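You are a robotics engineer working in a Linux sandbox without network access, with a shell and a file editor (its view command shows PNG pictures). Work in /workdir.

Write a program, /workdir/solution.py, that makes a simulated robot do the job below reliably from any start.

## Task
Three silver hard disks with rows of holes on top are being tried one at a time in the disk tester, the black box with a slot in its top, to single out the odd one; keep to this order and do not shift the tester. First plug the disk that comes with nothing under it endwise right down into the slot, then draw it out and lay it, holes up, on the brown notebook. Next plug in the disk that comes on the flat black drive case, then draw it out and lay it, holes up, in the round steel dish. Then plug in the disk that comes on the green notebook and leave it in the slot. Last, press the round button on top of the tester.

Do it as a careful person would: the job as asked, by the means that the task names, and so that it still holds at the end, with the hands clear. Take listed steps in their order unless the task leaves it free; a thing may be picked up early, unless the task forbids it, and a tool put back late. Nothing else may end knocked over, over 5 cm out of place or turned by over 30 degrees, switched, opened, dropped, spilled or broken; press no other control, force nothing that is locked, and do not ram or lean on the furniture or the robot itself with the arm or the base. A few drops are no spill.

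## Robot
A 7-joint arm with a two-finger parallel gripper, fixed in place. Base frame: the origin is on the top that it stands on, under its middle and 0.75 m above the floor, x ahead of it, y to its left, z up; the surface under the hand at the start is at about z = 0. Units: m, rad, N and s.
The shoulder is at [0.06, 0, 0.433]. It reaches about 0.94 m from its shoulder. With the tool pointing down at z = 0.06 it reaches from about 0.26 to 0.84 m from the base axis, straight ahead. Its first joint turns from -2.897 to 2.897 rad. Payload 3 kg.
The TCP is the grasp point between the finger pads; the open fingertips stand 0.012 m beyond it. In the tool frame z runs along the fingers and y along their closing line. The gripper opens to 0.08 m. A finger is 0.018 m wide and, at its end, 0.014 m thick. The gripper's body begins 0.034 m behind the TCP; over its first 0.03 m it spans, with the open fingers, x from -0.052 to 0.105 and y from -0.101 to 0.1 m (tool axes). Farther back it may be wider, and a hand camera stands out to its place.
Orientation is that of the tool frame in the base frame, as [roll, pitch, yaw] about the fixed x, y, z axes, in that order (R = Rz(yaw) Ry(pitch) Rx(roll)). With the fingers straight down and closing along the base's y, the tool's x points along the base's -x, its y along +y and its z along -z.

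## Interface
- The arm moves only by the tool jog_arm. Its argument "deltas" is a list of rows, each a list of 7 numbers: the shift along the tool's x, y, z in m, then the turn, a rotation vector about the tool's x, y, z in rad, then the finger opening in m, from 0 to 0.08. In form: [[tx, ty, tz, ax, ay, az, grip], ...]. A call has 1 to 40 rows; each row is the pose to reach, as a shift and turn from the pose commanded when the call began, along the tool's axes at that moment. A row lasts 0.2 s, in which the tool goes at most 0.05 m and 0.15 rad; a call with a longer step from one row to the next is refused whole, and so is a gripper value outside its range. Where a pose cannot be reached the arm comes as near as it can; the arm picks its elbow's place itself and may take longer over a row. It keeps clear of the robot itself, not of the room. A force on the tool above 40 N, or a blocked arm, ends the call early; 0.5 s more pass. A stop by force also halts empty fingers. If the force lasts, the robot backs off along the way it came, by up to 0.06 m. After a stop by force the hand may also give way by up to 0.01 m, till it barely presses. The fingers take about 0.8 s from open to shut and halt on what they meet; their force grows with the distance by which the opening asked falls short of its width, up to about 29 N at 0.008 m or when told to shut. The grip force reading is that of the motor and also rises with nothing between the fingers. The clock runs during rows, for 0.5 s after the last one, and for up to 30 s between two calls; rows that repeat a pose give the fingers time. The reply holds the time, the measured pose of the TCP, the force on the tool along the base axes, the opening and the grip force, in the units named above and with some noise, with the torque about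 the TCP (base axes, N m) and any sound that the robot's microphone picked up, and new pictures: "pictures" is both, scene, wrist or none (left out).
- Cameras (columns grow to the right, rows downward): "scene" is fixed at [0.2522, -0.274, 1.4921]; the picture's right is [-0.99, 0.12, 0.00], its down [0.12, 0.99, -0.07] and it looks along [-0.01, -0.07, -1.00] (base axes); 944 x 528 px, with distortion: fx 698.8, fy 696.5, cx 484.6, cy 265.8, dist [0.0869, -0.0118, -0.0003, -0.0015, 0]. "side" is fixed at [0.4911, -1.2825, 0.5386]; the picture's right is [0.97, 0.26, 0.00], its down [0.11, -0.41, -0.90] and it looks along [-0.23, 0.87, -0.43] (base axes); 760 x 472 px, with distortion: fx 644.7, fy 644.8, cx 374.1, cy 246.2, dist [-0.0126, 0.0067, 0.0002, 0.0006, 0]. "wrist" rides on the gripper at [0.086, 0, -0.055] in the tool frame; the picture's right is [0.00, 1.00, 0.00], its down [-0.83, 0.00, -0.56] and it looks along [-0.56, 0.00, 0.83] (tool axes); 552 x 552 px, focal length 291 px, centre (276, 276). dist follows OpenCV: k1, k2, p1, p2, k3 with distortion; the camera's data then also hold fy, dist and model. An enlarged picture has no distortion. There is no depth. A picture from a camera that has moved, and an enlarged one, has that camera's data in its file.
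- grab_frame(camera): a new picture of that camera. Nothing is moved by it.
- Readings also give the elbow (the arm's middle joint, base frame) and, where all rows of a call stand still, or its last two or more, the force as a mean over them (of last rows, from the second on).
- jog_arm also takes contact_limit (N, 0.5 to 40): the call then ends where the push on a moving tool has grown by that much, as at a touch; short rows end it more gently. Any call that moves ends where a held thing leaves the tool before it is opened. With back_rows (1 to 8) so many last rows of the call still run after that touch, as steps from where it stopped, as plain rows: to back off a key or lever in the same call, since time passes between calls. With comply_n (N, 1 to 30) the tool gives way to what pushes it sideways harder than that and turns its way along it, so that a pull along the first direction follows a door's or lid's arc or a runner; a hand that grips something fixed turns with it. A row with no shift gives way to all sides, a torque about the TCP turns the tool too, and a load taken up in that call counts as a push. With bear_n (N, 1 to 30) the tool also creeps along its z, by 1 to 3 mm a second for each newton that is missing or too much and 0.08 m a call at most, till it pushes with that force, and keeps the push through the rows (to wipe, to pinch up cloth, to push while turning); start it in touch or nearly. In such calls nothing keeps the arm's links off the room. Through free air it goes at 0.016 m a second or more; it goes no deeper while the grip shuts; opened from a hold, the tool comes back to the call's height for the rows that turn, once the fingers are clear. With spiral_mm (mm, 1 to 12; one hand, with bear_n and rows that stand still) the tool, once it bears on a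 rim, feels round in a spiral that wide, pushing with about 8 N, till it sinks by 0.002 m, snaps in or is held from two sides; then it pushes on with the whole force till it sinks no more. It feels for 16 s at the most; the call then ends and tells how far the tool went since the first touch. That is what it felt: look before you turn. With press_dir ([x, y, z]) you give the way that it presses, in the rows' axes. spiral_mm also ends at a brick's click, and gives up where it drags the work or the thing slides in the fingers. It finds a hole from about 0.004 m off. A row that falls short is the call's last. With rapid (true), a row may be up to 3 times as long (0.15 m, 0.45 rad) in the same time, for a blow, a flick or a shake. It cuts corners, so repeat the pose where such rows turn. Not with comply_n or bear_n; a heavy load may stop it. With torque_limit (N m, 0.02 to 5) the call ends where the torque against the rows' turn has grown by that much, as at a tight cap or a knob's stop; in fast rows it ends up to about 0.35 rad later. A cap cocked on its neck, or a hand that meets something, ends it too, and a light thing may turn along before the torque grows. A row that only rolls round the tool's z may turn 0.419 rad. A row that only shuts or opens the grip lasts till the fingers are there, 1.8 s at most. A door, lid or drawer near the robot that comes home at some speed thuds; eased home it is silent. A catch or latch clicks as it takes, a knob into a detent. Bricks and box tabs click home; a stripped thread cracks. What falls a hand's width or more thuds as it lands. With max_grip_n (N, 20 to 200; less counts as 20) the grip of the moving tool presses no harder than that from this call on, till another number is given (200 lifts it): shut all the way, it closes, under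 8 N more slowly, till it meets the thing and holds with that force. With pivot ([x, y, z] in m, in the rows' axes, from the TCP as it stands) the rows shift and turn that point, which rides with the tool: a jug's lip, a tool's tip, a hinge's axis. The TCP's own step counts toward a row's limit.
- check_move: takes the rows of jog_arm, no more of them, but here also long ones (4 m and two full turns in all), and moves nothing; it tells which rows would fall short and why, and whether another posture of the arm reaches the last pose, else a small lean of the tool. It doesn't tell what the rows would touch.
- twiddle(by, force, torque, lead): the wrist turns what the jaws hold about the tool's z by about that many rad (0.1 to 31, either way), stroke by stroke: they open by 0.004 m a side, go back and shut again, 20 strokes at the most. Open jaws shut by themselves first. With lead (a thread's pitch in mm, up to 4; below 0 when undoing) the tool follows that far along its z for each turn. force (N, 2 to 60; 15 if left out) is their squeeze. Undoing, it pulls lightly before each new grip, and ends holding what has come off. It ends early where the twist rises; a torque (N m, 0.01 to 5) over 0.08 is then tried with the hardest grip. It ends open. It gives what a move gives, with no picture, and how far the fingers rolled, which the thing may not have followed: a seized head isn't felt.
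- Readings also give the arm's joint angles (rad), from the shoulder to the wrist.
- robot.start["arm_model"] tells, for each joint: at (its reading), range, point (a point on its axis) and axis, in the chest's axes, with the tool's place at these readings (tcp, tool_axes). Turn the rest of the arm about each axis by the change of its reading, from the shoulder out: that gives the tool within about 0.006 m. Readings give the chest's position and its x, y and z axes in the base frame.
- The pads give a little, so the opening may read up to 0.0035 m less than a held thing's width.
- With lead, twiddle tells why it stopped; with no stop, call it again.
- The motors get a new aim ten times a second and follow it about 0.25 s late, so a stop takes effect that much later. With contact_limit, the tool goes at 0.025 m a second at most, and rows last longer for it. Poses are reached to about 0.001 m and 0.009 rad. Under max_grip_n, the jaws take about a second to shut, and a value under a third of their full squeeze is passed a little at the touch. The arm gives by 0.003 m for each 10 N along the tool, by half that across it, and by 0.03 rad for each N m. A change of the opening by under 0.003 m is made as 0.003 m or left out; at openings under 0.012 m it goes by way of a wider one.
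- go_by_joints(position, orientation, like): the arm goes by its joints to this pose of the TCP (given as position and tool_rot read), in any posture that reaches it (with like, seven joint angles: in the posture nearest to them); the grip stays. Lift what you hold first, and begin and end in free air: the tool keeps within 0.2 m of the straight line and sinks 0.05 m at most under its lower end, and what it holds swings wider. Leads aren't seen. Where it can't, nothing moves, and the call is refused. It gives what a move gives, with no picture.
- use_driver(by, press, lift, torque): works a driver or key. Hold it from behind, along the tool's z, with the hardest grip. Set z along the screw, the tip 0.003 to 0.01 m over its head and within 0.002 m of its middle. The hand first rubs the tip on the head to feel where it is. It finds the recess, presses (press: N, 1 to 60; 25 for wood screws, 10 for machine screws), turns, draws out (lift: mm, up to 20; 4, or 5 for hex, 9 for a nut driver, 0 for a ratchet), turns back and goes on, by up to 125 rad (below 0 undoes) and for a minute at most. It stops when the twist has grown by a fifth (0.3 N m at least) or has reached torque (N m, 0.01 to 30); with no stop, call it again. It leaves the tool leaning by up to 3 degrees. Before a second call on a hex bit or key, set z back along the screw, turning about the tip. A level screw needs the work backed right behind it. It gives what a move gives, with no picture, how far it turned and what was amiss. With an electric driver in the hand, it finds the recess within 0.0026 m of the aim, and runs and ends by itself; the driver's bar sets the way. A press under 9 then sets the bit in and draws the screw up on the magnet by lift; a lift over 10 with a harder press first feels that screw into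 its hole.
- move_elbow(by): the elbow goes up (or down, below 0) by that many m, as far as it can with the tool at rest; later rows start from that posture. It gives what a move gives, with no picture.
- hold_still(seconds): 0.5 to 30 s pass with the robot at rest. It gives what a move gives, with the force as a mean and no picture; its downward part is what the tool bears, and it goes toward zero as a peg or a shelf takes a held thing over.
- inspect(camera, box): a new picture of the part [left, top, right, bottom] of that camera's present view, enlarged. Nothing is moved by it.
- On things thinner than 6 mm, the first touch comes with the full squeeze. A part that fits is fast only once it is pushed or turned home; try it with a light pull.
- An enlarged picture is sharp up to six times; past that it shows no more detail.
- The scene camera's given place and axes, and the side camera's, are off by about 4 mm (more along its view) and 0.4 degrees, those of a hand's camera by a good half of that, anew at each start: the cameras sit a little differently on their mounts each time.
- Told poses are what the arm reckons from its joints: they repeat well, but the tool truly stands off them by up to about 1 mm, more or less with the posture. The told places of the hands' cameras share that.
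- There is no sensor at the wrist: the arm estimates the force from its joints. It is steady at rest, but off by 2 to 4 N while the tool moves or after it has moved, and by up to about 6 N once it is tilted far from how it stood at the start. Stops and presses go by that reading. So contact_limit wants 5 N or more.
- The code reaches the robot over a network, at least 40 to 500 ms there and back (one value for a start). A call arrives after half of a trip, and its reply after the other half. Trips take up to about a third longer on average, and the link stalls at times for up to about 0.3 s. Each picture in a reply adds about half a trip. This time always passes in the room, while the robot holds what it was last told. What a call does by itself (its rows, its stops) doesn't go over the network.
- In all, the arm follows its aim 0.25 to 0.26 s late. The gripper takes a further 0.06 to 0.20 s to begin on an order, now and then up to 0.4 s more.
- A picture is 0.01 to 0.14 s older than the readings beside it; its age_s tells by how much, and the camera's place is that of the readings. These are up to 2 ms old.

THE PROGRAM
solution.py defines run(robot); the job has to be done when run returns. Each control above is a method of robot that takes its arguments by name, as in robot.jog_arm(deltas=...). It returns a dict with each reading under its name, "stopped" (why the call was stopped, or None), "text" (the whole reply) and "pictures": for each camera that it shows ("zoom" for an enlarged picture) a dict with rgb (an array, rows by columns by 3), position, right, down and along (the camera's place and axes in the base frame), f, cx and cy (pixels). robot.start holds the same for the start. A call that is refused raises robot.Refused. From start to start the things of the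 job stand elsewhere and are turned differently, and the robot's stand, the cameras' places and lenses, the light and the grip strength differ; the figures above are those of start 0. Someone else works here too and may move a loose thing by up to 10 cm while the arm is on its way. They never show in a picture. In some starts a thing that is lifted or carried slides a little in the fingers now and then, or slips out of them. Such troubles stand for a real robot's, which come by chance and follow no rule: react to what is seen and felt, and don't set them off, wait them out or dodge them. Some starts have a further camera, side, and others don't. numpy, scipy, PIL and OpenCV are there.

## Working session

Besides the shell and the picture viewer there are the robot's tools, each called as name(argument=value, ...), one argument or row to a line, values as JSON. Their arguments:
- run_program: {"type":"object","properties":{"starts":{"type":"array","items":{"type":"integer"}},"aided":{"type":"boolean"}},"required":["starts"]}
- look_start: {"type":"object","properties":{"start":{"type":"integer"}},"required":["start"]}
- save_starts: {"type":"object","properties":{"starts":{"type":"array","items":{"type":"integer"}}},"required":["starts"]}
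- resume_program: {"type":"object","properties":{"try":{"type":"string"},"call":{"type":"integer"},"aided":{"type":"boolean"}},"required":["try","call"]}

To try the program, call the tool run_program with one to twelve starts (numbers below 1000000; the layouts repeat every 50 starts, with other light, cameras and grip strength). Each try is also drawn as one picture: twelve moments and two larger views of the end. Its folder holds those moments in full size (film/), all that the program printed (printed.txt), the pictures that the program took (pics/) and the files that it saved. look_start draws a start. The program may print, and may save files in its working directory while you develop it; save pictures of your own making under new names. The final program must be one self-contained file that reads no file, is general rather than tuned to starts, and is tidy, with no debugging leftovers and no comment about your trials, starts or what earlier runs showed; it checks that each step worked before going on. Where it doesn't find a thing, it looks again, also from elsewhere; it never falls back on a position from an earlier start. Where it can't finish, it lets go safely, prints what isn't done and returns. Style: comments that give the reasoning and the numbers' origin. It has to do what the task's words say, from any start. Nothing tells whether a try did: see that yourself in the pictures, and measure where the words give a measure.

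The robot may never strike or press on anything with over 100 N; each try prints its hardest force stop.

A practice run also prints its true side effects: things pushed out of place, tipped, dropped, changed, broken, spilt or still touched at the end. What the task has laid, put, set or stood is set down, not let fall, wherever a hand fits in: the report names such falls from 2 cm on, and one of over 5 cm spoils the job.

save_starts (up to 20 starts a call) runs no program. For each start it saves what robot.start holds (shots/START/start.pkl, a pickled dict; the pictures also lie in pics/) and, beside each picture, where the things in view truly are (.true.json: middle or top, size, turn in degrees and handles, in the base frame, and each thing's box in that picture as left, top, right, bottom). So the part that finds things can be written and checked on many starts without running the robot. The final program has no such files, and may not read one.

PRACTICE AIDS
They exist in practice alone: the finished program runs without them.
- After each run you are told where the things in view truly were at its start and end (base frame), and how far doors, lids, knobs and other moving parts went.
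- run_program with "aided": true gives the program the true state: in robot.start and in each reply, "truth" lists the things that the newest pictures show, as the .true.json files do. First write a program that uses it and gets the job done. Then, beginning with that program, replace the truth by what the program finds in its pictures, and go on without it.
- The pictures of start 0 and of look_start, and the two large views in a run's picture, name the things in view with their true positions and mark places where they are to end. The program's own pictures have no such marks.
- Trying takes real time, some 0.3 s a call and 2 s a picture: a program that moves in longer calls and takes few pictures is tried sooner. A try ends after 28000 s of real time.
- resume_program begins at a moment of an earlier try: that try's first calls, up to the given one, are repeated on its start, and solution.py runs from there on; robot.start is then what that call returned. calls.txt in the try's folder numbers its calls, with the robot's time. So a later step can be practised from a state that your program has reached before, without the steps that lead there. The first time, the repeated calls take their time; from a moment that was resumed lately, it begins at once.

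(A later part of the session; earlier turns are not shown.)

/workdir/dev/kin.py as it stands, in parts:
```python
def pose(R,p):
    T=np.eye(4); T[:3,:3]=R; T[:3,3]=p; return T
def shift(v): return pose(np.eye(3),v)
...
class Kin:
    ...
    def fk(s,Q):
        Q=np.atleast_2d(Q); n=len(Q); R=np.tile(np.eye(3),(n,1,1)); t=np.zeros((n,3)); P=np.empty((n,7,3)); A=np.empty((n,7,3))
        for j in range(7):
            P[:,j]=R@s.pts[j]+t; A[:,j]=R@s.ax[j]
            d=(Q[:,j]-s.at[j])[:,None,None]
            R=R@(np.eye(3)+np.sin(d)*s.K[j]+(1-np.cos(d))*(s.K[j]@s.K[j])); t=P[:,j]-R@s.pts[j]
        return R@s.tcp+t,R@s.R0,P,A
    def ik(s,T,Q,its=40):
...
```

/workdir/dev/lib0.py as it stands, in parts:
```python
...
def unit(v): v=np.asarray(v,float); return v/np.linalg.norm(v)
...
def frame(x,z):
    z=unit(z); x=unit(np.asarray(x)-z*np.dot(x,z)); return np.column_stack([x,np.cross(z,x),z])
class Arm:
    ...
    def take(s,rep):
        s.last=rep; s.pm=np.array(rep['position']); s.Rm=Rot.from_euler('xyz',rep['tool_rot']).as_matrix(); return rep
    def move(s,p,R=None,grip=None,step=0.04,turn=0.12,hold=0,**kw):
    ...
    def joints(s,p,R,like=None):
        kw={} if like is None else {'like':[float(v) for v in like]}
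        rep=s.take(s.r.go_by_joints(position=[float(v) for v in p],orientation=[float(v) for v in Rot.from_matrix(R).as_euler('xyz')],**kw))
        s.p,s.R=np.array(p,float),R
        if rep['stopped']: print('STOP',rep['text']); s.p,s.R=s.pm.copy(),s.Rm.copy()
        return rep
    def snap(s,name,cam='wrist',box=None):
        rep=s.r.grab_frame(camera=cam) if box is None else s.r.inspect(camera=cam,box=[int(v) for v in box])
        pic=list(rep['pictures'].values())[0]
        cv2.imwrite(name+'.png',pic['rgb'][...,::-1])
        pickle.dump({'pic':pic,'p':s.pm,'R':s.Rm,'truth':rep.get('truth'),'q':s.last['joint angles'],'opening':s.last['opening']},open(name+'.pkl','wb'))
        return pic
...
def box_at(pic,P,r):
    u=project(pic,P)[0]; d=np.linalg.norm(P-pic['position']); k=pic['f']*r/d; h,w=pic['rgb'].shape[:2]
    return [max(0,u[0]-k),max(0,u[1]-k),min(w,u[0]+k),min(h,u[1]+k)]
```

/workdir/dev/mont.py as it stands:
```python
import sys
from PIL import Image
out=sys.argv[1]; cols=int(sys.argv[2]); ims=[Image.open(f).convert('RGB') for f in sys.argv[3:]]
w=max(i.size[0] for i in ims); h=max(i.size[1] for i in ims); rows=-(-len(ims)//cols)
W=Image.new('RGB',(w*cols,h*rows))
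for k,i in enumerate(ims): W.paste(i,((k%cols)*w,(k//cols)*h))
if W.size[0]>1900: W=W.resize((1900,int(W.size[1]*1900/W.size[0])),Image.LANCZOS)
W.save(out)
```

View /tmp/a.png

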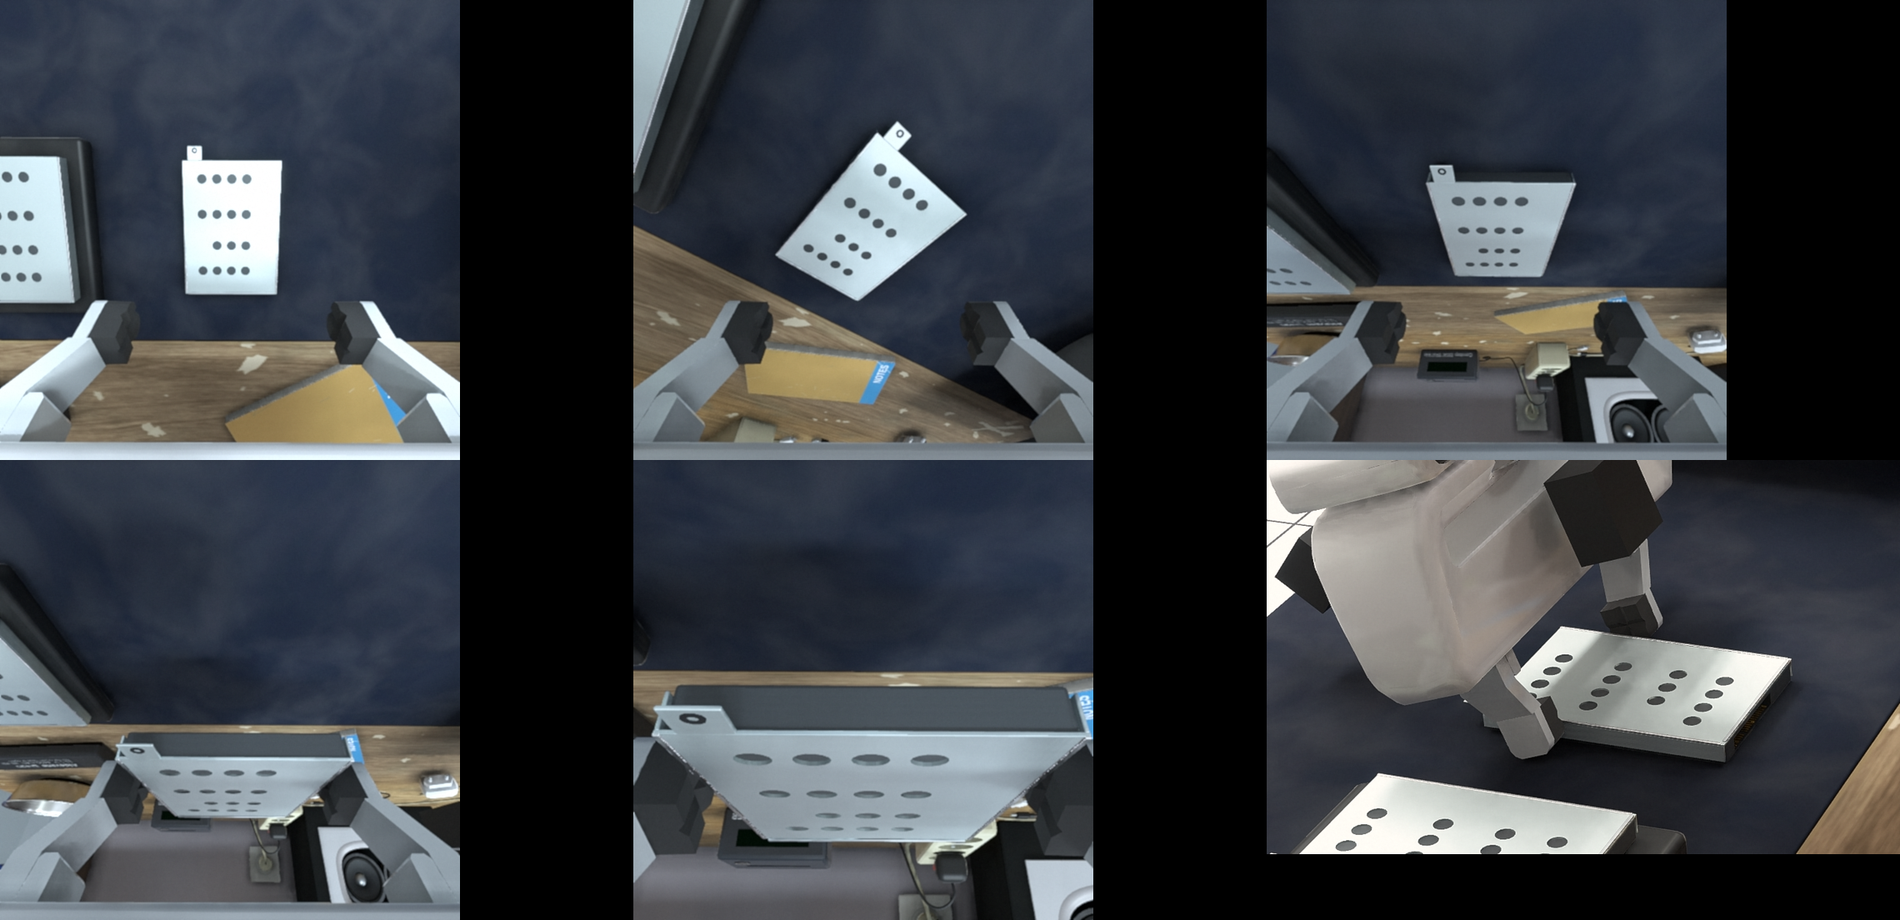

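```bash
cd /workdir; cat > dev/expc.py <<'E'
def grasp(th,yd,gap=0.001):
    t=np.radians(th); h=0.012*np.cos(t)+0.009*np.sin(t)+gap-0.010
    return pose(frame(-(np.cos(t)*Y+np.sin(t)*Z),-np.cos(t)*Z+np.sin(t)*Y),[0,yd,h])
def short(rep): 
    return f"t={rep['t']} p={rep['position']} r={rep['tool_rot']} F={rep['force']} M={rep['ft_torque']} o={rep['opening']} g={rep['grasp_force']} stop={rep['stopped']} "+' | '.join(l for l in rep['text'].split('\n') if not l.startswith(('t:','position','tool_rot','force','ft_t','opening','grasp_f','joint','elbow','chest')))
def disks(a):
    rep=a.r.grab_frame(camera='scene')
    print('   truth',[(t['name'][:11],t.get('centre'),t.get('yaw'),t.get('tilt')) for t in rep['truth'] if t['name'] in('spare disk','disk tester','steel parts dish')])
def mk(robot):
    a=Arm(robot); k=Kin(robot.start)
    def go(T,seed,n=1):
        Q,ok=k.ik(T,seed); q0=np.array(a.last['joint angles']); print('like',Q[0],ok)
        for i in range(1,n+1):
            q=q0+(Q[0]-q0)*i/n; p,R,_,_=k.fk(q)
            if i==n: p,R=[T[:3,3]],[T[:3,:3]]
            print(short(a.joints(p[0],R[0],q)),'dq',np.array(a.last['joint angles'])-q)
    def mv(T,**kw): 
        rep=a.move(T[:3,3],T[:3,:3],**kw); print(short(rep)); return rep
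    return a,k,go,mv
E
cat > dev/exp3.py <<'E'
def run(robot):
    print(list(robot.start))
    a,k,go,mv=mk(robot)
    B=shift([0.45,0.53,0]); sd=robot.grab_frame(camera='side')['pictures']['side']
    G=grasp(20,-0.025)
    slot=B@pose(np.column_stack([-X,-Z,-Y]),[0,-0.005,0.071])
    go(shift([0,-0.10,0.07])@slot@G,[1.0,0.9,-0.2,1.95,2.3,1.1,0.4],4); a.snap('h0')
    mv(shift([0,0.02,0.055])@slot@G); a.snap('h1'); a.snap('h1z','wrist',[126,230,426,530])
    mv(shift([0,0,0.042])@slot@G); a.snap('h2'); a.snap('h2z','wrist',[126,230,426,530]); a.snap('h2_side','side',box_at(sd,a.pm,0.1)); disks(a)
    print(short(robot.hold_still(seconds=0.5)))
    for z in [0.033,0.025,0.015,0.008,0.004,0.002,0,-0.002,-0.004]:
        rep=mv(shift([0,0,z])@slot@G,step=0.003,contact_limit=12); print(short(robot.hold_still(seconds=0.5)))
        if rep['stopped']: break
    a.snap('in'); a.snap('inz','wrist',[126,230,426,530]); a.snap('in_side','side',box_at(sd,a.pm,0.1)); disks(a)
E
cat dev/lib0.py dev/kin.py dev/expc.py dev/exp3.py > solution.py
```

```text
(no output)
```

resume_program(
  try="004_start6",
  call=21,
  aided=true,
)

```text
start 6: the program ran to its end; ended at 49 s after 37 calls; force stops 0; side effects: spare disk is still touched; picture: runs/005_start6/film.png
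truly, at the start (base frame, m): spare disk middle [0.35, 0.045, 0.005], turned 90.0 degrees; disk tester bay top [0.45, 0.53, 0.02], turned 0.0 degrees; brown notebook middle [0.265, 0.232, 0.004], turned -62.0 degrees; spare disk middle [0.5, 0.045, 0.021], turned 90.0 degrees; steel parts dish middle [0.64, 0.375, 0.021], turned 171.0 degrees; spare disk middle [0.67, 0.045, 0.012], turned 90.0 degrees; test button middle [0.485, 0.498, 0.055], slid to -0.0 (shut 0.0, open 0.002); laptop battery middle [0.6, 0.22, 0.009], turned 5.0 degrees; external drive middle [0.5, 0.05, 0.008], turned 0.0 degrees; brown notebook cover middle [0.265, 0.232, 0.008], turned to -0.0 degrees (shut 0.0, open 180.0); green notebook cover middle [0.68, 0.03, 0.007], turned to -0.0 degrees (shut 0.0, open 180.0); green notebook middle [0.68, 0.03, 0.003], turned 0.0 degrees; disk tester middle [0.45, 0.52, 0.028], turned 0.0 degrees
truly, at the end (base frame, m): spare disk middle [0.45, 0.531, 0.08], turned -64.0 degrees; disk tester bay top [0.45, 0.53, 0.02], turned 0.0 degrees; brown notebook middle [0.265, 0.232, 0.004], turned -62.0 degrees; spare disk middle [0.5, 0.045, 0.021], turned 90.0 degrees; steel parts dish middle [0.64, 0.375, 0.021], turned 171.0 degrees; spare disk middle [0.67, 0.045, 0.012], turned 90.0 degrees; test button middle [0.485, 0.498, 0.055], slid to -0.0 (shut 0.0, open 0.002); disk tester middle [0.45, 0.52, 0.028], turned 0.0 degrees; disk tester cord middle [0.325, 0.551, 0.031]; black power adapter middle [0.25, 0.517, 0.039], turned 0.0 degrees; power strip middle [0.25, 0.512, 0.021], turned 0.0 degrees; power strip switch middle [0.25, 0.604, 0.045], turned to -12.0 degrees (shut -12.0, open 12.0); power strip cord middle [0.263, 0.706, 0.042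]; sponge middle [0.49, 0.67, 0.339]; paint brush middle [0.35, 0.67, 0.331], turned 86.0 degrees; small white plug middle [0.181, 0.434, 0.004], turned 154.0 degrees
truly, parts that move: test button slides from 0 (shut) to 2 (open) mm: -0 at the start, -0 to -0 on the way, -0 at the end; brown notebook cover turns from 0 (shut) to 180 (open) degrees: -0 at the start, -0 to -0 on the way, -0 at the end; green notebook cover turns from 0 (shut) to 180 (open) degrees: -0 at the start, -0 to -0 on the way, -0 at the end; power strip switch turns from -12 (shut) to 12 (open) degrees: -12 at the start, -12 to -12 on the way, -12 at the end
-2.2, -2.7] M=[0.19, -0.24, -0.29] o=0.0713 g=41.5 stop=None 
t=34.4 p=[0.4504, 0.5195, 0.1208] r=[3.136, -1.22, 1.578] F=[-1.9, -2.3, -2.8] M=[0.23, -0.24, -0.29] o=0.0713 g=41.7 stop=None mean force: [-1.89, -2.22, -2.78]
t=35.8 p=[0.4506, 0.52, 0.1111] r=[3.136, -1.22, 1.578] F=[-1.6, -3.1, -1.6] M=[0.03, -0.17, -0.09] o=0.0713 g=42.1 stop=None 
t=36.9 p=[0.4505, 0.52, 0.1111] r=[3.136, -1.22, 1.578] F=[-1.7, -3.1, -1.7] M=[0.04, -0.18, -0.1] o=0.0713 g=42.0 stop=None mean force: [-1.64, -3.07, -1.58]
t=38.0 p=[0.4496, 0.5192, 0.1034] r=[3.136, -1.22, 1.578] F=[-2.0, -1.4, -1.4] M=[0.05, -0.21, -0.15] o=0.0713 g=42.3 stop=None 
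t=39.1 p=[0.4496, 0.5194, 0.1037] r=[3.136, -1.22, 1.578] F=[-2.1, -1.3, -1.4] M=[0.05, -0.22, -0.14] o=0.0713 g=42.0 stop=None mean force: [-2.03, -1.33, -1.37]
t=40.1 p=[0.4499, 0.5198, 0.1004] r=[3.133, -1.222, 1.58] F=[-2.5, -2.3, 0.7] M=[0.16, -0.19, -0.19] o=0.0713 g=42.5 stop=None 
t=41.2 p=[0.4499, 0.5197, 0.1004] r=[3.131, -1.222, 1.581] F=[-2.4, -2.1, 1.8] M=[0.19, -0.21, -0.19] o=0.0713 g=41.9 stop=None mean force: [-2.4, -2.11, 1.44]
t=42.0 p=[0.4499, 0.5197, 0.1004] r=[3.131, -1.222, 1.581] F=[-3.6, -3.4, 6.1] M=[0.13, -0.19, -0.21] o=0.0713 g=42.4 stop=None 
t=43.0 p=[0.4499, 0.5197, 0.1004] r=[3.131, -1.222, 1.583] F=[-3.5, -3.2, 6.0] M=[0.15, -0.18, -0.21] o=0.0713 g=42.7 stop=None mean force: [-3.57, -3.29, 6.02]
t=43.9 p=[0.45, 0.5198, 0.1003] r=[3.131, -1.222, 1.583] F=[-5.0, -4.7, 11.1] M=[0.06, -0.17, -0.23] o=0.0713 g=42.2 stop=None 
t=44.9 p=[0.4501, 0.5198, 0.1003] r=[3.129, -1.222, 1.583] F=[-5.0, -4.6, 10.8] M=[0.09, -0.17, -0.22] o=0.0713 g=41.5 stop=None mean force: [-4.93, -4.68, 10.92]
t=45.7 p=[0.4502, 0.5203, 0.1003] r=[3.129, -1.223, 1.585] F=[-5.9, -5.1, 15.1] M=[0.05, -0.18, -0.2] o=0.0713 g=41.7 stop=None 
t=46.8 p=[0.4502, 0.5204, 0.1002] r=[3.128, -1.225, 1.587] F=[-5.6, -4.8, 14.9] M=[0.09, -0.19, -0.19] o=0.0713 g=41.9 stop=None mean force: [-5.77, -5.03, 14.96]
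t=47.6 p=[0.4502, 0.5208, 0.1002] r=[3.126, -1.229, 1.588] F=[-6.1, -4.8, 19.2] M=[0.07, -0.18, -0.16] o=0.0713 g=42.7 stop=None 
t=48.7 p=[0.4504, 0.5209, 0.1001] r=[3.124, -1.229, 1.592] F=[-5.7, -4.6, 18.9] M=[0.09, -0.18, -0.15] o=0.0713 g=42.5 stop=None mean force: [-5.9, -4.72, 18.99]
   truth [('spare disk', [0.45, 0.531, 0.08], -65.0, 89), ('spare disk', [0.5, 0.045, 0.021], 90.0, 0), ('steel parts', [0.64, 0.375, 0.021], 171.0, 0), ('spare disk', [0.67, 0.045, 0.012], 90.0, 0), ('disk tester', [0.45, 0.52, 0.028], 0.0, 0)]
```

```bash
cd /workdir/runs/005_start6; head -16 printed.txt;  python3 ../../dev/mont.py /tmp/a.png 3 h1.png h1z.png h2z.png inz.png h2_side.png in_side.png
```

```text
['stopped', 'text', 't', 'position', 'tool_rot', 'force', 'ft_torque', 'opening', 'grasp_force', 'joint angles', 'elbow', "joints allow a turn about the tool's z of", 'chest position', 'chest axes', 'truth', 'pictures', 'arm_model']
like [ 0.9277  0.6027 -0.316   2.253   2.1262  1.1883  0.379 ] [ True]
t=20.4 p=[0.3815, 0.1922, 0.1518] r=[2.749, 0.358, -2.431] F=[-0.8, -1.5, -2.5] M=[0.02, -0.16, -0.07] o=0.0713 g=42.6 stop=None  dq [ 0.0141  0.0023 -0.016   0.     -0.0103  0.0064  0.007 ]
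t=22.2 p=[0.4081, 0.2675, 0.15] r=[2.407, -0.003, -3.14] F=[-1.8, -2.1, -2.6] M=[0.16, -0.51, -0.02] o=0.0713 g=42.3 stop=None  dq [ 0.0041  0.0007 -0.004   0.002  -0.0006  0.0038 -0.006 ]
t=23.9 p=[0.4305, 0.3452, 0.1538] r=[2.347, -0.627, 2.63] F=[-1.6, -2.0, -1.8] M=[0.16, -0.13, -0.29] o=0.0713 g=42.3 stop=None  dq [ 0.0212  0.004  -0.022   0.      0.0001  0.0103  0.003 ]
t=25.7 p=[0.45, 0.4199, 0.1663] r=[3.14, -1.22, 1.574] F=[-1.3, -3.4, -2.5] M=[0.05, -0.33, -0.26] o=0.0713 g=41.8 stop=None  dq [-0.0467 -0.0097  0.047  -0.003  -0.0122 -0.0243 -0.011 ]
t=27.2 p=[0.4495, 0.5398, 0.1507] r=[3.136, -1.22, 1.576] F=[-1.6, -1.2, -1.7] M=[0.08, -0.33, -0.46] o=0.0713 g=41.8 stop=None 
t=28.2 p=[0.4494, 0.5199, 0.1379] r=[3.136, -1.22, 1.578] F=[-2.0, -2.4, -1.9] M=[-0.05, -0.31, -0.28] o=0.0713 g=41.8 stop=None 
   truth [('spare disk', [0.449, 0.53, 0.118], -82.0, 90), ('spare disk', [0.5, 0.045, 0.021], 90.0, 0), ('steel parts', [0.64, 0.375, 0.021], 171.0, 0), ('spare disk', [0.67, 0.045, 0.012], 90.0, 0), ('disk tester', [0.45, 0.52, 0.028], 0.0, 0)]
t=29.9 p=[0.4496, 0.5197, 0.1377] r=[3.136, -1.22, 1.578] F=[-1.9, -2.5, -2.6] M=[0.05, -0.28, -0.28] o=0.0713 g=42.2 stop=None mean force: [-1.88, -2.52, -2.54]
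t=31.1 p=[0.4496, 0.5201, 0.129] r=[3.136, -1.22, 1.578] F=[-2.0, -1.7, -1.9] M=[0.21, -0.22, -0.14] o=0.0713 g=41.8 stop=None 
t=32.1 p=[0.4496, 0.5201, 0.1291] r=[3.136, -1.22, 1.578] F=[-2.0, -1.7, -2.0] M=[0.22, -0.23, -0.15] o=0.0713 g=42.2 stop=None mean force: [-2.05, -1.75, -2.0]
t=33.3 p=[0.4505, 0.5194, 0.1207] r=[3.136, -1.22, 1.578] F=[-1.8, -2.2, -2.7] M=[0.19, -0.24, -0.29] o=0.0713 g=41.5 stop=None 
t=34.4 p=[0.4504, 0.5195, 0.1208] r=[3.136, -1.22, 1.578] F=[-1.9, -2.3, -2.8] M=[0.23, -0.24, -0.29] o=0.0713 g=41.7 stop=None mean force: [-1.89, -2.22, -2.78]
t=35.8 p=[0.4506, 0.52, 0.1111] r=[3.136, -1.22, 1.578] F=[-1.6, -3.1, -1.6] M=[0.03, -0.17, -0.09] o=0.0713 g=42.1 stop=None 
t=36.9 p=[0.4505, 0.52, 0.1111] r=[3.136, -1.22, 1.578] F=[-1.7, -3.1, -1.7] M=[0.04, -0.18, -0.1] o=0.0713 g=42.0 stop=None mean force: [-1.64, -3.07, -1.58]
```

View /tmp/a.png

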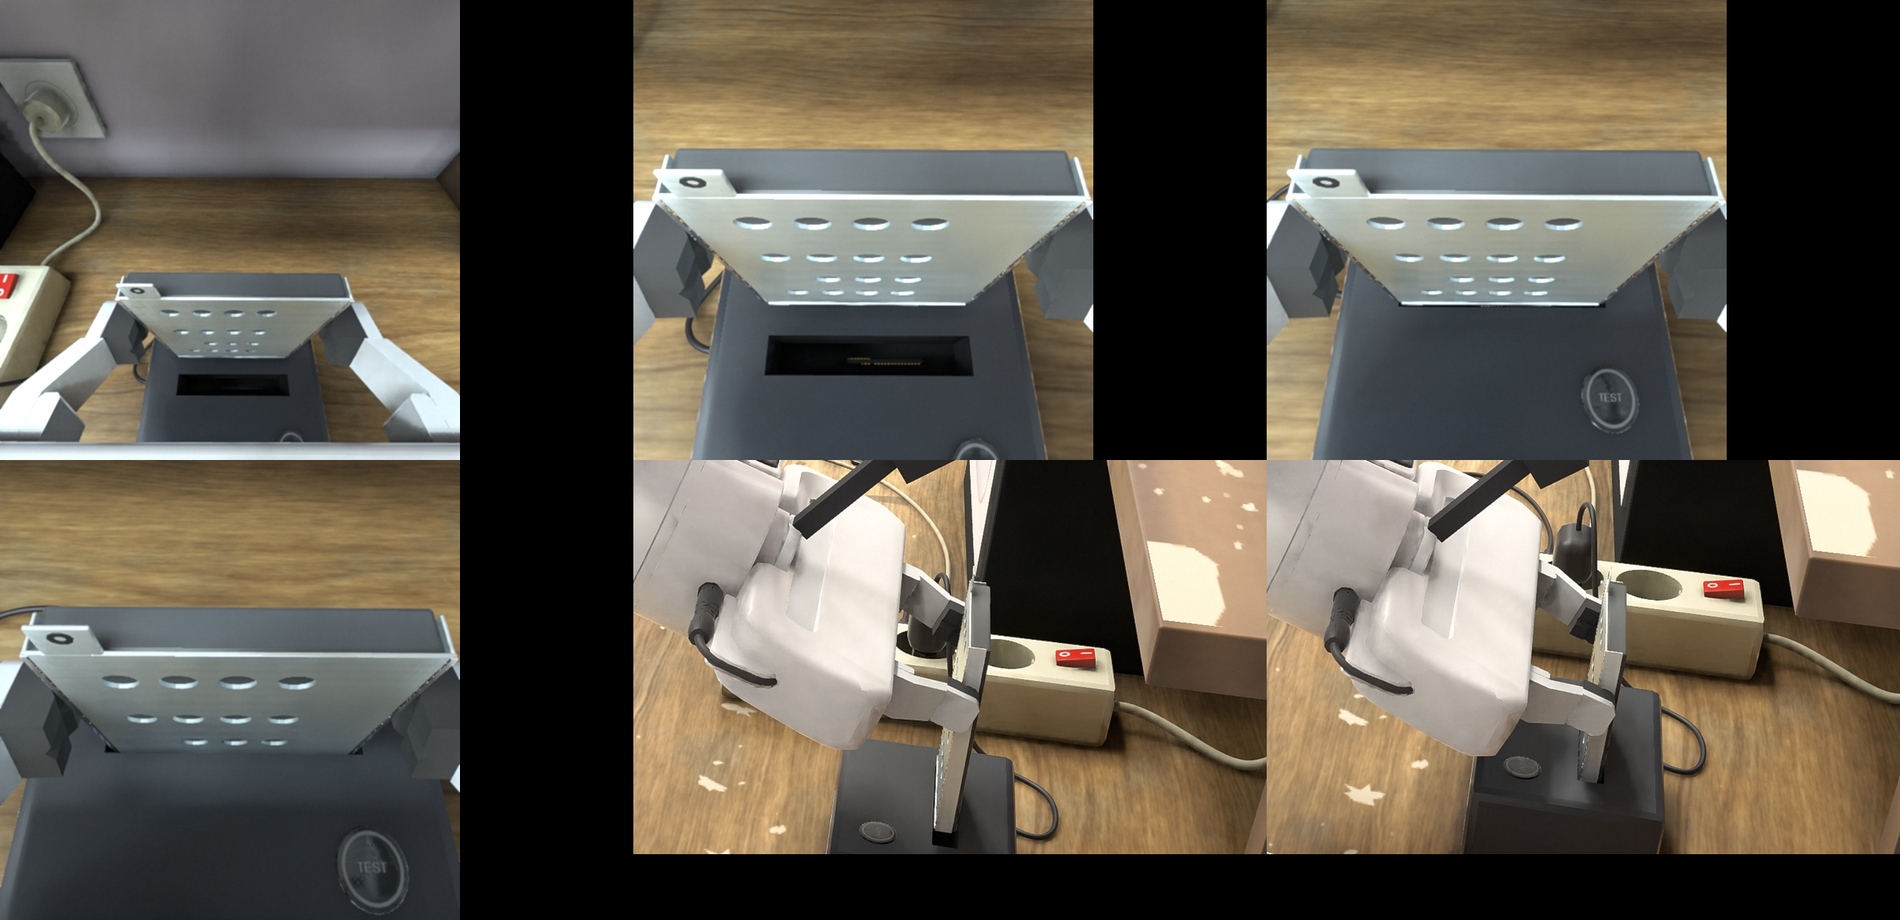

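```bash
cd /workdir; tail -8 runs/005_start6/calls.txt; cat > dev/exp4.py <<'E'
def run(robot):
    a,k,go,mv=mk(robot)
    B=shift([0.45,0.53,0]); sd=robot.grab_frame(camera='side')['pictures']['side']
    print(short(a.last))
    for i in range(10):
        # straight down in the base frame, from the commanded pose
        d=a.Rm.T@np.array([0,0,-0.0015])
        rep=a.take(robot.jog_arm(deltas=[[*map(float,d),0,0,0,0]]*3)); print(short(rep))
        if rep['stopped'] or rep['force'][2]>36: break
    a.snap('inz','wrist',[126,230,426,530]); a.snap('in_side','side',box_at(sd,a.pm,0.1)); disks(a)
E
cat dev/lib0.py dev/kin.py dev/expc.py dev/exp4.py > solution.py
```

```text
51 45.7 s jog_arm
52 46.8 s hold_still
53 47.6 s jog_arm
54 48.7 s hold_still
55 48.8 s grab_frame
56 48.9 s inspect
57 49.0 s inspect
58 49.1 s grab_frame
```

resume_program(
  try="005_start6",
  call=54,
  aided=true,
)

```text
start 6: the program ran to its end; ended at 62 s after 14 calls; force stops 0; side effects: spare disk is still touched; picture: runs/006_start6/film.png
truly, at the start (base frame, m): spare disk middle [0.35, 0.045, 0.005], turned 90.0 degrees; disk tester bay top [0.45, 0.53, 0.02], turned 0.0 degrees; brown notebook middle [0.265, 0.232, 0.004], turned -62.0 degrees; spare disk middle [0.5, 0.045, 0.021], turned 90.0 degrees; steel parts dish middle [0.64, 0.375, 0.021], turned 171.0 degrees; spare disk middle [0.67, 0.045, 0.012], turned 90.0 degrees; test button middle [0.485, 0.498, 0.055], slid to -0.0 (shut 0.0, open 0.002); laptop battery middle [0.6, 0.22, 0.009], turned 5.0 degrees; external drive middle [0.5, 0.05, 0.008], turned 0.0 degrees; brown notebook cover middle [0.265, 0.232, 0.008], turned to -0.0 degrees (shut 0.0, open 180.0); green notebook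 cover middle [0.68, 0.03, 0.007], turned to -0.0 degrees (shut 0.0, open 180.0); green notebook middle [0.68, 0.03, 0.003], turned 0.0 degrees; disk tester middle [0.45, 0.52, 0.028], turned 0.0 degrees
truly, at the end (base frame, m): spare disk middle [0.451, 0.533, 0.08], turned -74.0 degrees; disk tester bay top [0.451, 0.53, 0.02], turned 0.0 degrees; brown notebook middle [0.265, 0.232, 0.004], turned -62.0 degrees; spare disk middle [0.5, 0.045, 0.021], turned 90.0 degrees; steel parts dish middle [0.64, 0.375, 0.021], turned 171.0 degrees; spare disk middle [0.67, 0.045, 0.012], turned 90.0 degrees; test button middle [0.486, 0.498, 0.055], slid to -0.0 (shut 0.0, open 0.002); disk tester middle [0.451, 0.52, 0.028], turned 0.0 degrees; disk tester cord middle [0.325, 0.551, 0.031]; black power adapter middle [0.25, 0.517, 0.039], turned 0.0 degrees; power strip middle [0.25, 0.512, 0.021], turned 0.0 degrees; power strip switch middle [0.25, 0.604, 0.045], turned to -12.0 degrees (shut -12.0, open 12.0); power strip cord middle [0.263, 0.706, 0.042]; sponge middle [0.49, 0.67, 0.339]; small white plug middle [0.181, 0.434, 0.004], turned 154.0 degrees; paint brush middle [0.35, 0.67, 0.331], turned 86.0 degrees
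truly, parts that move: test button slides from 0 (shut) to 2 (open) mm: -0 at the start, -0 to -0 on the way, -0 at the end; brown notebook cover turns from 0 (shut) to 180 (open) degrees: -0 at the start, -0 to -0 on the way, -0 at the end; green notebook cover turns from 0 (shut) to 180 (open) degrees: -0 at the start, -0 to -0 on the way, -0 at the end; power strip switch turns from -12 (shut) to 12 (open) degrees: -12 at the start, -12 to -12 on the way, -12 at the end
t=48.7 p=[0.4504, 0.521, 0.1002] r=[3.124, -1.229, 1.592] F=[-5.7, -4.6, 18.9] M=[0.09, -0.18, -0.15] o=0.0713 g=42.3 stop=None mean force: [-5.9, -4.72, 18.99]
t=50.0 p=[0.4507, 0.5225, 0.1] r=[3.12, -1.234, 1.593] F=[-6.2, -4.4, 22.3] M=[0.13, -0.26, -0.26] o=0.0713 g=41.8 stop=None mean force: [-6.42, -4.49, 22.39]
t=51.2 p=[0.4505, 0.5224, 0.0999] r=[3.108, -1.237, 1.605] F=[-4.8, -3.9, 24.5] M=[0.18, -0.36, -0.19] o=0.0713 g=41.7 stop=None mean force: [-5.04, -4.04, 24.51]
t=52.3 p=[0.4506, 0.523, 0.0997] r=[3.106, -1.239, 1.607] F=[-5.9, -3.3, 28.2] M=[0.18, -0.33, -0.17] o=0.0713 g=41.5 stop=None mean force: [-5.89, -3.66, 28.1]
t=53.5 p=[0.4507, 0.5233, 0.0996] r=[3.103, -1.243, 1.611] F=[-6.1, -3.5, 30.4] M=[0.22, -0.32, -0.16] o=0.0713 g=41.9 stop=None mean force: [-6.22, -3.49, 30.3]
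t=54.7 p=[0.4509, 0.5234, 0.0994] r=[3.105, -1.245, 1.611] F=[-6.8, -4.4, 32.7] M=[0.28, -0.32, -0.16] o=0.0713 g=41.8 stop=None mean force: [-7.03, -4.56, 32.79]
t=55.9 p=[0.4511, 0.5237, 0.0989] r=[3.105, -1.248, 1.611] F=[-7.4, -5.0, 34.8] M=[0.23, -0.34, -0.14] o=0.0714 g=41.6 stop=None mean force: [-7.55, -5.06, 34.8]
t=57.6 p=[0.451, 0.5242, 0.0966] r=[3.1, -1.249, 1.616] F=[-7.4, -3.5, 34.2] M=[0.22, -0.33, -0.18] o=0.0713 g=41.8 stop=None mean force: [-7.39, -3.76, 34.13]
t=58.8 p=[0.4513, 0.5242, 0.095] r=[3.101, -1.25, 1.615] F=[-4.4, -1.7, 30.3] M=[0.36, -0.56, 0.04] o=0.0713 g=41.9 stop=None mean force: [-6.1, -2.14, 31.55]
t=59.9 p=[0.4512, 0.5241, 0.0934] r=[3.103, -1.25, 1.613] F=[-5.6, -1.9, 31.3] M=[0.22, -0.43, -0.05] o=0.0713 g=41.3 stop=None mean force: [-5.52, -2.06, 31.8]
t=61.1 p=[0.4516, 0.5238, 0.0917] r=[3.11, -1.25, 1.609] F=[-5.6, -2.6, 30.6] M=[0.23, -0.29, 0.02] o=0.0713 g=42.5 stop=None mean force: [-5.9, -2.6, 30.31]
   truth [('spare disk', [0.451, 0.533, 0.08], -74.0, 87), ('spare disk', [0.5, 0.045, 0.021], 90.0, 0), ('steel parts', [0.64, 0.375, 0.021], 171.0, 0), ('spare disk', [0.67, 0.045, 0.012], 90.0, 0), ('disk tester', [0.451, 0.52, 0.028], 0.0, 0)]
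```

```bash
cd /workdir; cat > dev/exp5.py <<'E'
def run(robot):
    a,k,go,mv=mk(robot)
    B=shift([0.45,0.53,0])
    def camat(c,look,right):
        look=unit(look); right=unit(right); down=np.cross(look,right)
        Rc=np.column_stack([right,down,look]); Rt=np.column_stack([[0,1,0],[-0.827,0,-0.562],[-0.562,0,0.827]])
        R=Rot.from_matrix(Rc@Rt.T).as_matrix(); return pose(R,np.array(c)-R@[0.086,0,-0.055])
    q=np.array(a.last['joint angles'])
    mv(pose(frame(Y,-Z*0.83+Y*0.56),[0.45,0.3,0.2]))
    for i,(c,l) in enumerate([([0.45,0.53,0.18],[0,0,-1]),([0.45,0.51,0.18],[0,0.1,-1]),([0.45,0.545,0.18],[0,0,-1]),([0.41,0.53,0.18],[0,0,-1])]):
        mv(camat(c,l,X)); p=a.snap(f's{i}'); a.snap(f's{i}z','wrist',box_at(p,np.array([0.45,0.53,0.03]),0.048))
    mv(pose(frame(Y,-Z),[0.5,0.25,0.15]))
    for i,(c,l) in enumerate([([0.5,0.19,0.07],[0,-1,-0.55]),([0.5,0.2,0.06],[0,-1,-0.45])]):
        T=camat(c,l,X); print(T)
        mv(shift([0,0,0.06])@T); mv(T); p=a.snap(f'e{i}'); a.snap(f'e{i}z','wrist',box_at(p,np.array([0.5,0.1,0.02]),0.045))
E
python3 - <<'E'
import numpy as np
from scipy.spatial.transform import Rotation as Rot
for c,l in [([0.5,0.19,0.07],[0,-1,-0.55]),([0.5,0.2,0.06],[0,-1,-0.45]),([0.5,0.18,0.085],[0,-1,-1.2])]:
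    look=np.array(l)/np.linalg.norm(l); right=np.array([1,0,0.]); down=np.cross(look,right)
    Rc=np.column_stack([right,down,look]); Rt=np.column_stack([[0,1,0],[-0.827,0,-0.562],[-0.562,0,0.827]])
    R=Rc@Rt.T; print(R.round(2),np.array(c)-R@[0.086,0,-0.055])
E
```

```text
[[ 0.    1.    0.  ]
 [ 0.89  0.   -0.45]
 [-0.45  0.   -0.89]] [0.5        0.08841714 0.06002222]
[[ 0.    1.    0.  ]
 [ 0.85  0.   -0.52]
 [-0.52  0.   -0.85]] [0.5        0.09794468 0.058171  ]
[[ 0.   1.   0. ]
 [ 1.   0.  -0.1]
 [-0.1  0.  -1. ]] [0.5        0.08904811 0.03867088]
```

```bash
cd /workdir; cat dev/lib0.py dev/kin.py dev/expc.py dev/exp5.py > solution.py
```

```text
(no output)
```

resume_program(
  try="003_start6",
  call=26,
  aided=true,
)

```text
start 6: the program ran to its end; ended at 41 s after 22 calls; force stops 0; side effects: none; picture: runs/007_start6/film.png
truly, at the start (base frame, m): spare disk middle [0.35, 0.045, 0.005], turned 90.0 degrees; disk tester bay top [0.45, 0.53, 0.02], turned 0.0 degrees; brown notebook middle [0.265, 0.232, 0.004], turned -62.0 degrees; spare disk middle [0.5, 0.045, 0.021], turned 90.0 degrees; steel parts dish middle [0.64, 0.375, 0.021], turned 171.0 degrees; spare disk middle [0.67, 0.045, 0.012], turned 90.0 degrees; test button middle [0.485, 0.498, 0.055], slid to -0.0 (shut 0.0, open 0.002); laptop battery middle [0.6, 0.22, 0.009], turned 5.0 degrees; external drive middle [0.5, 0.05, 0.008], turned 0.0 degrees; brown notebook cover middle [0.265, 0.232, 0.008], turned to -0.0 degrees (shut 0.0, open 180.0); green notebook cover middle [0.68, 0.03, 0.007], turned to -0.0 degrees (shut 0.0, open 180.0); green notebook middle [0.68, 0.03, 0.003], turned 0.0 degrees; disk tester middle [0.45, 0.52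, 0.028], turned 0.0 degrees
truly, at the end (base frame, m): spare disk middle [0.35, 0.045, 0.005], turned 90.0 degrees; disk tester bay top [0.45, 0.53, 0.02], turned 0.0 degrees; brown notebook middle [0.265, 0.232, 0.004], turned -62.0 degrees; spare disk middle [0.5, 0.045, 0.021], turned 90.0 degrees; steel parts dish middle [0.64, 0.375, 0.021], turned 171.0 degrees; spare disk middle [0.67, 0.045, 0.012], turned 90.0 degrees; test button middle [0.485, 0.498, 0.055], slid to -0.0 (shut 0.0, open 0.002); external drive middle [0.5, 0.05, 0.008], turned 0.0 degrees; laptop battery middle [0.6, 0.22, 0.009], turned 5.0 degrees; green notebook cover middle [0.68, 0.03, 0.007], turned to -0.0 degrees (shut 0.0, open 180.0); green notebook middle [0.68, 0.03, 0.003], turned 0.0 degrees; brown notebook cover middle [0.265, 0.232, 0.008], turned to -0.0 degrees (shut 0.0, open 180.0); disk tester middle [0.45, 0.52, 0.028], turned 0.0 degrees
truly, parts that move: test button slides from 0 (shut) to 2 (open) mm: -0 at the start, -0 to -0 on the way, -0 at the end; brown notebook cover turns from 0 (shut) to 180 (open) degrees: -0 at the start, -0 to -0 on the way, -0 at the end; green notebook cover turns from 0 (shut) to 180 (open) degrees: -0 at the start, -0 to -0 on the way, -0 at the end; power strip switch turns from -12 (shut) to 12 (open) degrees: -12 at the start, -12 to -12 on the way, -12 at the end
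t=28.6 p=[0.4506, 0.2993, 0.1995] r=[3.141, -0.599, 1.571] F=[-1.5, -0.8, -0.8] M=[-0.05, -0.12, -0.13] o=0.08 g=0.2 stop=None 
t=30.3 p=[0.4504, 0.4887, 0.0854] r=[-3.138, -0.593, 1.571] F=[-1.2, -0.9, -0.7] M=[0.09, -0.33, -0.04] o=0.08 g=0.1 stop=None 
t=31.4 p=[0.4505, 0.4793, 0.0829] r=[3.141, -0.696, 1.57] F=[-0.9, -0.9, -0.7] M=[-0.07, -0.12, 0.06] o=0.08 g=0.0 stop=None 
t=32.4 p=[0.4506, 0.5035, 0.0858] r=[-3.14, -0.593, 1.571] F=[-1.9, -1.6, -1.8] M=[0.07, -0.3, -0.09] o=0.08 g=0.1 stop=None 
t=33.8 p=[0.4109, 0.489, 0.0859] r=[3.138, -0.597, 1.573] F=[-0.8, -1.0, -0.8] M=[-0.02, 0.07, -0.12] o=0.08 g=0.2 stop=None 
t=36.1 p=[0.5002, 0.2494, 0.15] r=[-3.137, 0.0, 1.575] F=[-1.1, -0.8, -1.0] M=[-0.23, 0.0, 0.1] o=0.08 g=0.0 stop=None 
[[-0.      1.      0.      0.5   ]
 [ 0.8911  0.     -0.4538  0.0884]
 [-0.4538 -0.     -0.8911  0.06  ]
 [ 0.      0.      0.      1.    ]]
t=37.7 p=[0.5008, 0.0878, 0.1208] r=[-3.138, 0.468, 1.574] F=[-1.2, 0.7, -2.1] M=[-0.17, 0.23, 0.0] o=0.08 g=0.0 stop=None 
t=38.7 p=[0.5006, 0.0876, 0.0597] r=[-3.138, 0.473, 1.573] F=[-0.8, 0.1, -3.4] M=[-0.41, 0.14, 0.29] o=0.08 g=0.0 stop=None 
[[ 0.      1.     -0.      0.5   ]
 [ 0.852  -0.     -0.5236  0.0979]
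 [-0.5236  0.     -0.852   0.0582]
 [ 0.      0.      0.      1.    ]]
t=40.0 p=[0.5006, 0.0966, 0.1191] r=[3.14, 0.552, 1.569] F=[-1.1, 0.4, -1.2] M=[-0.16, 0.26, -0.03] o=0.08 g=0.1 stop=None 
t=41.0 p=[0.5003, 0.0978, 0.0584] r=[3.14, 0.557, 1.569] F=[-1.4, -0.8, -1.6] M=[0.11, -0.02, 0.13] o=0.08 g=0.0 stop=None
```

```bash
cd /workdir/runs/007_start6; python3 - <<'E'
import cv2,numpy as np
for n in ['s0z','s1z','s2z','s3z','e0z','e1z']:
    im=cv2.imread(n+'.png').astype(np.float32)/255
    cv2.imwrite('/tmp/g_'+n+'.png',(im**0.5*255).astype(np.uint8))
E
python3 ../../dev/mont.py /tmp/a.png 3 /tmp/g_s0z.png /tmp/g_s1z.png /tmp/g_s2z.png /tmp/g_s3z.png /tmp/g_e0z.png /tmp/g_e1z.png
```

```text
(no output)
```

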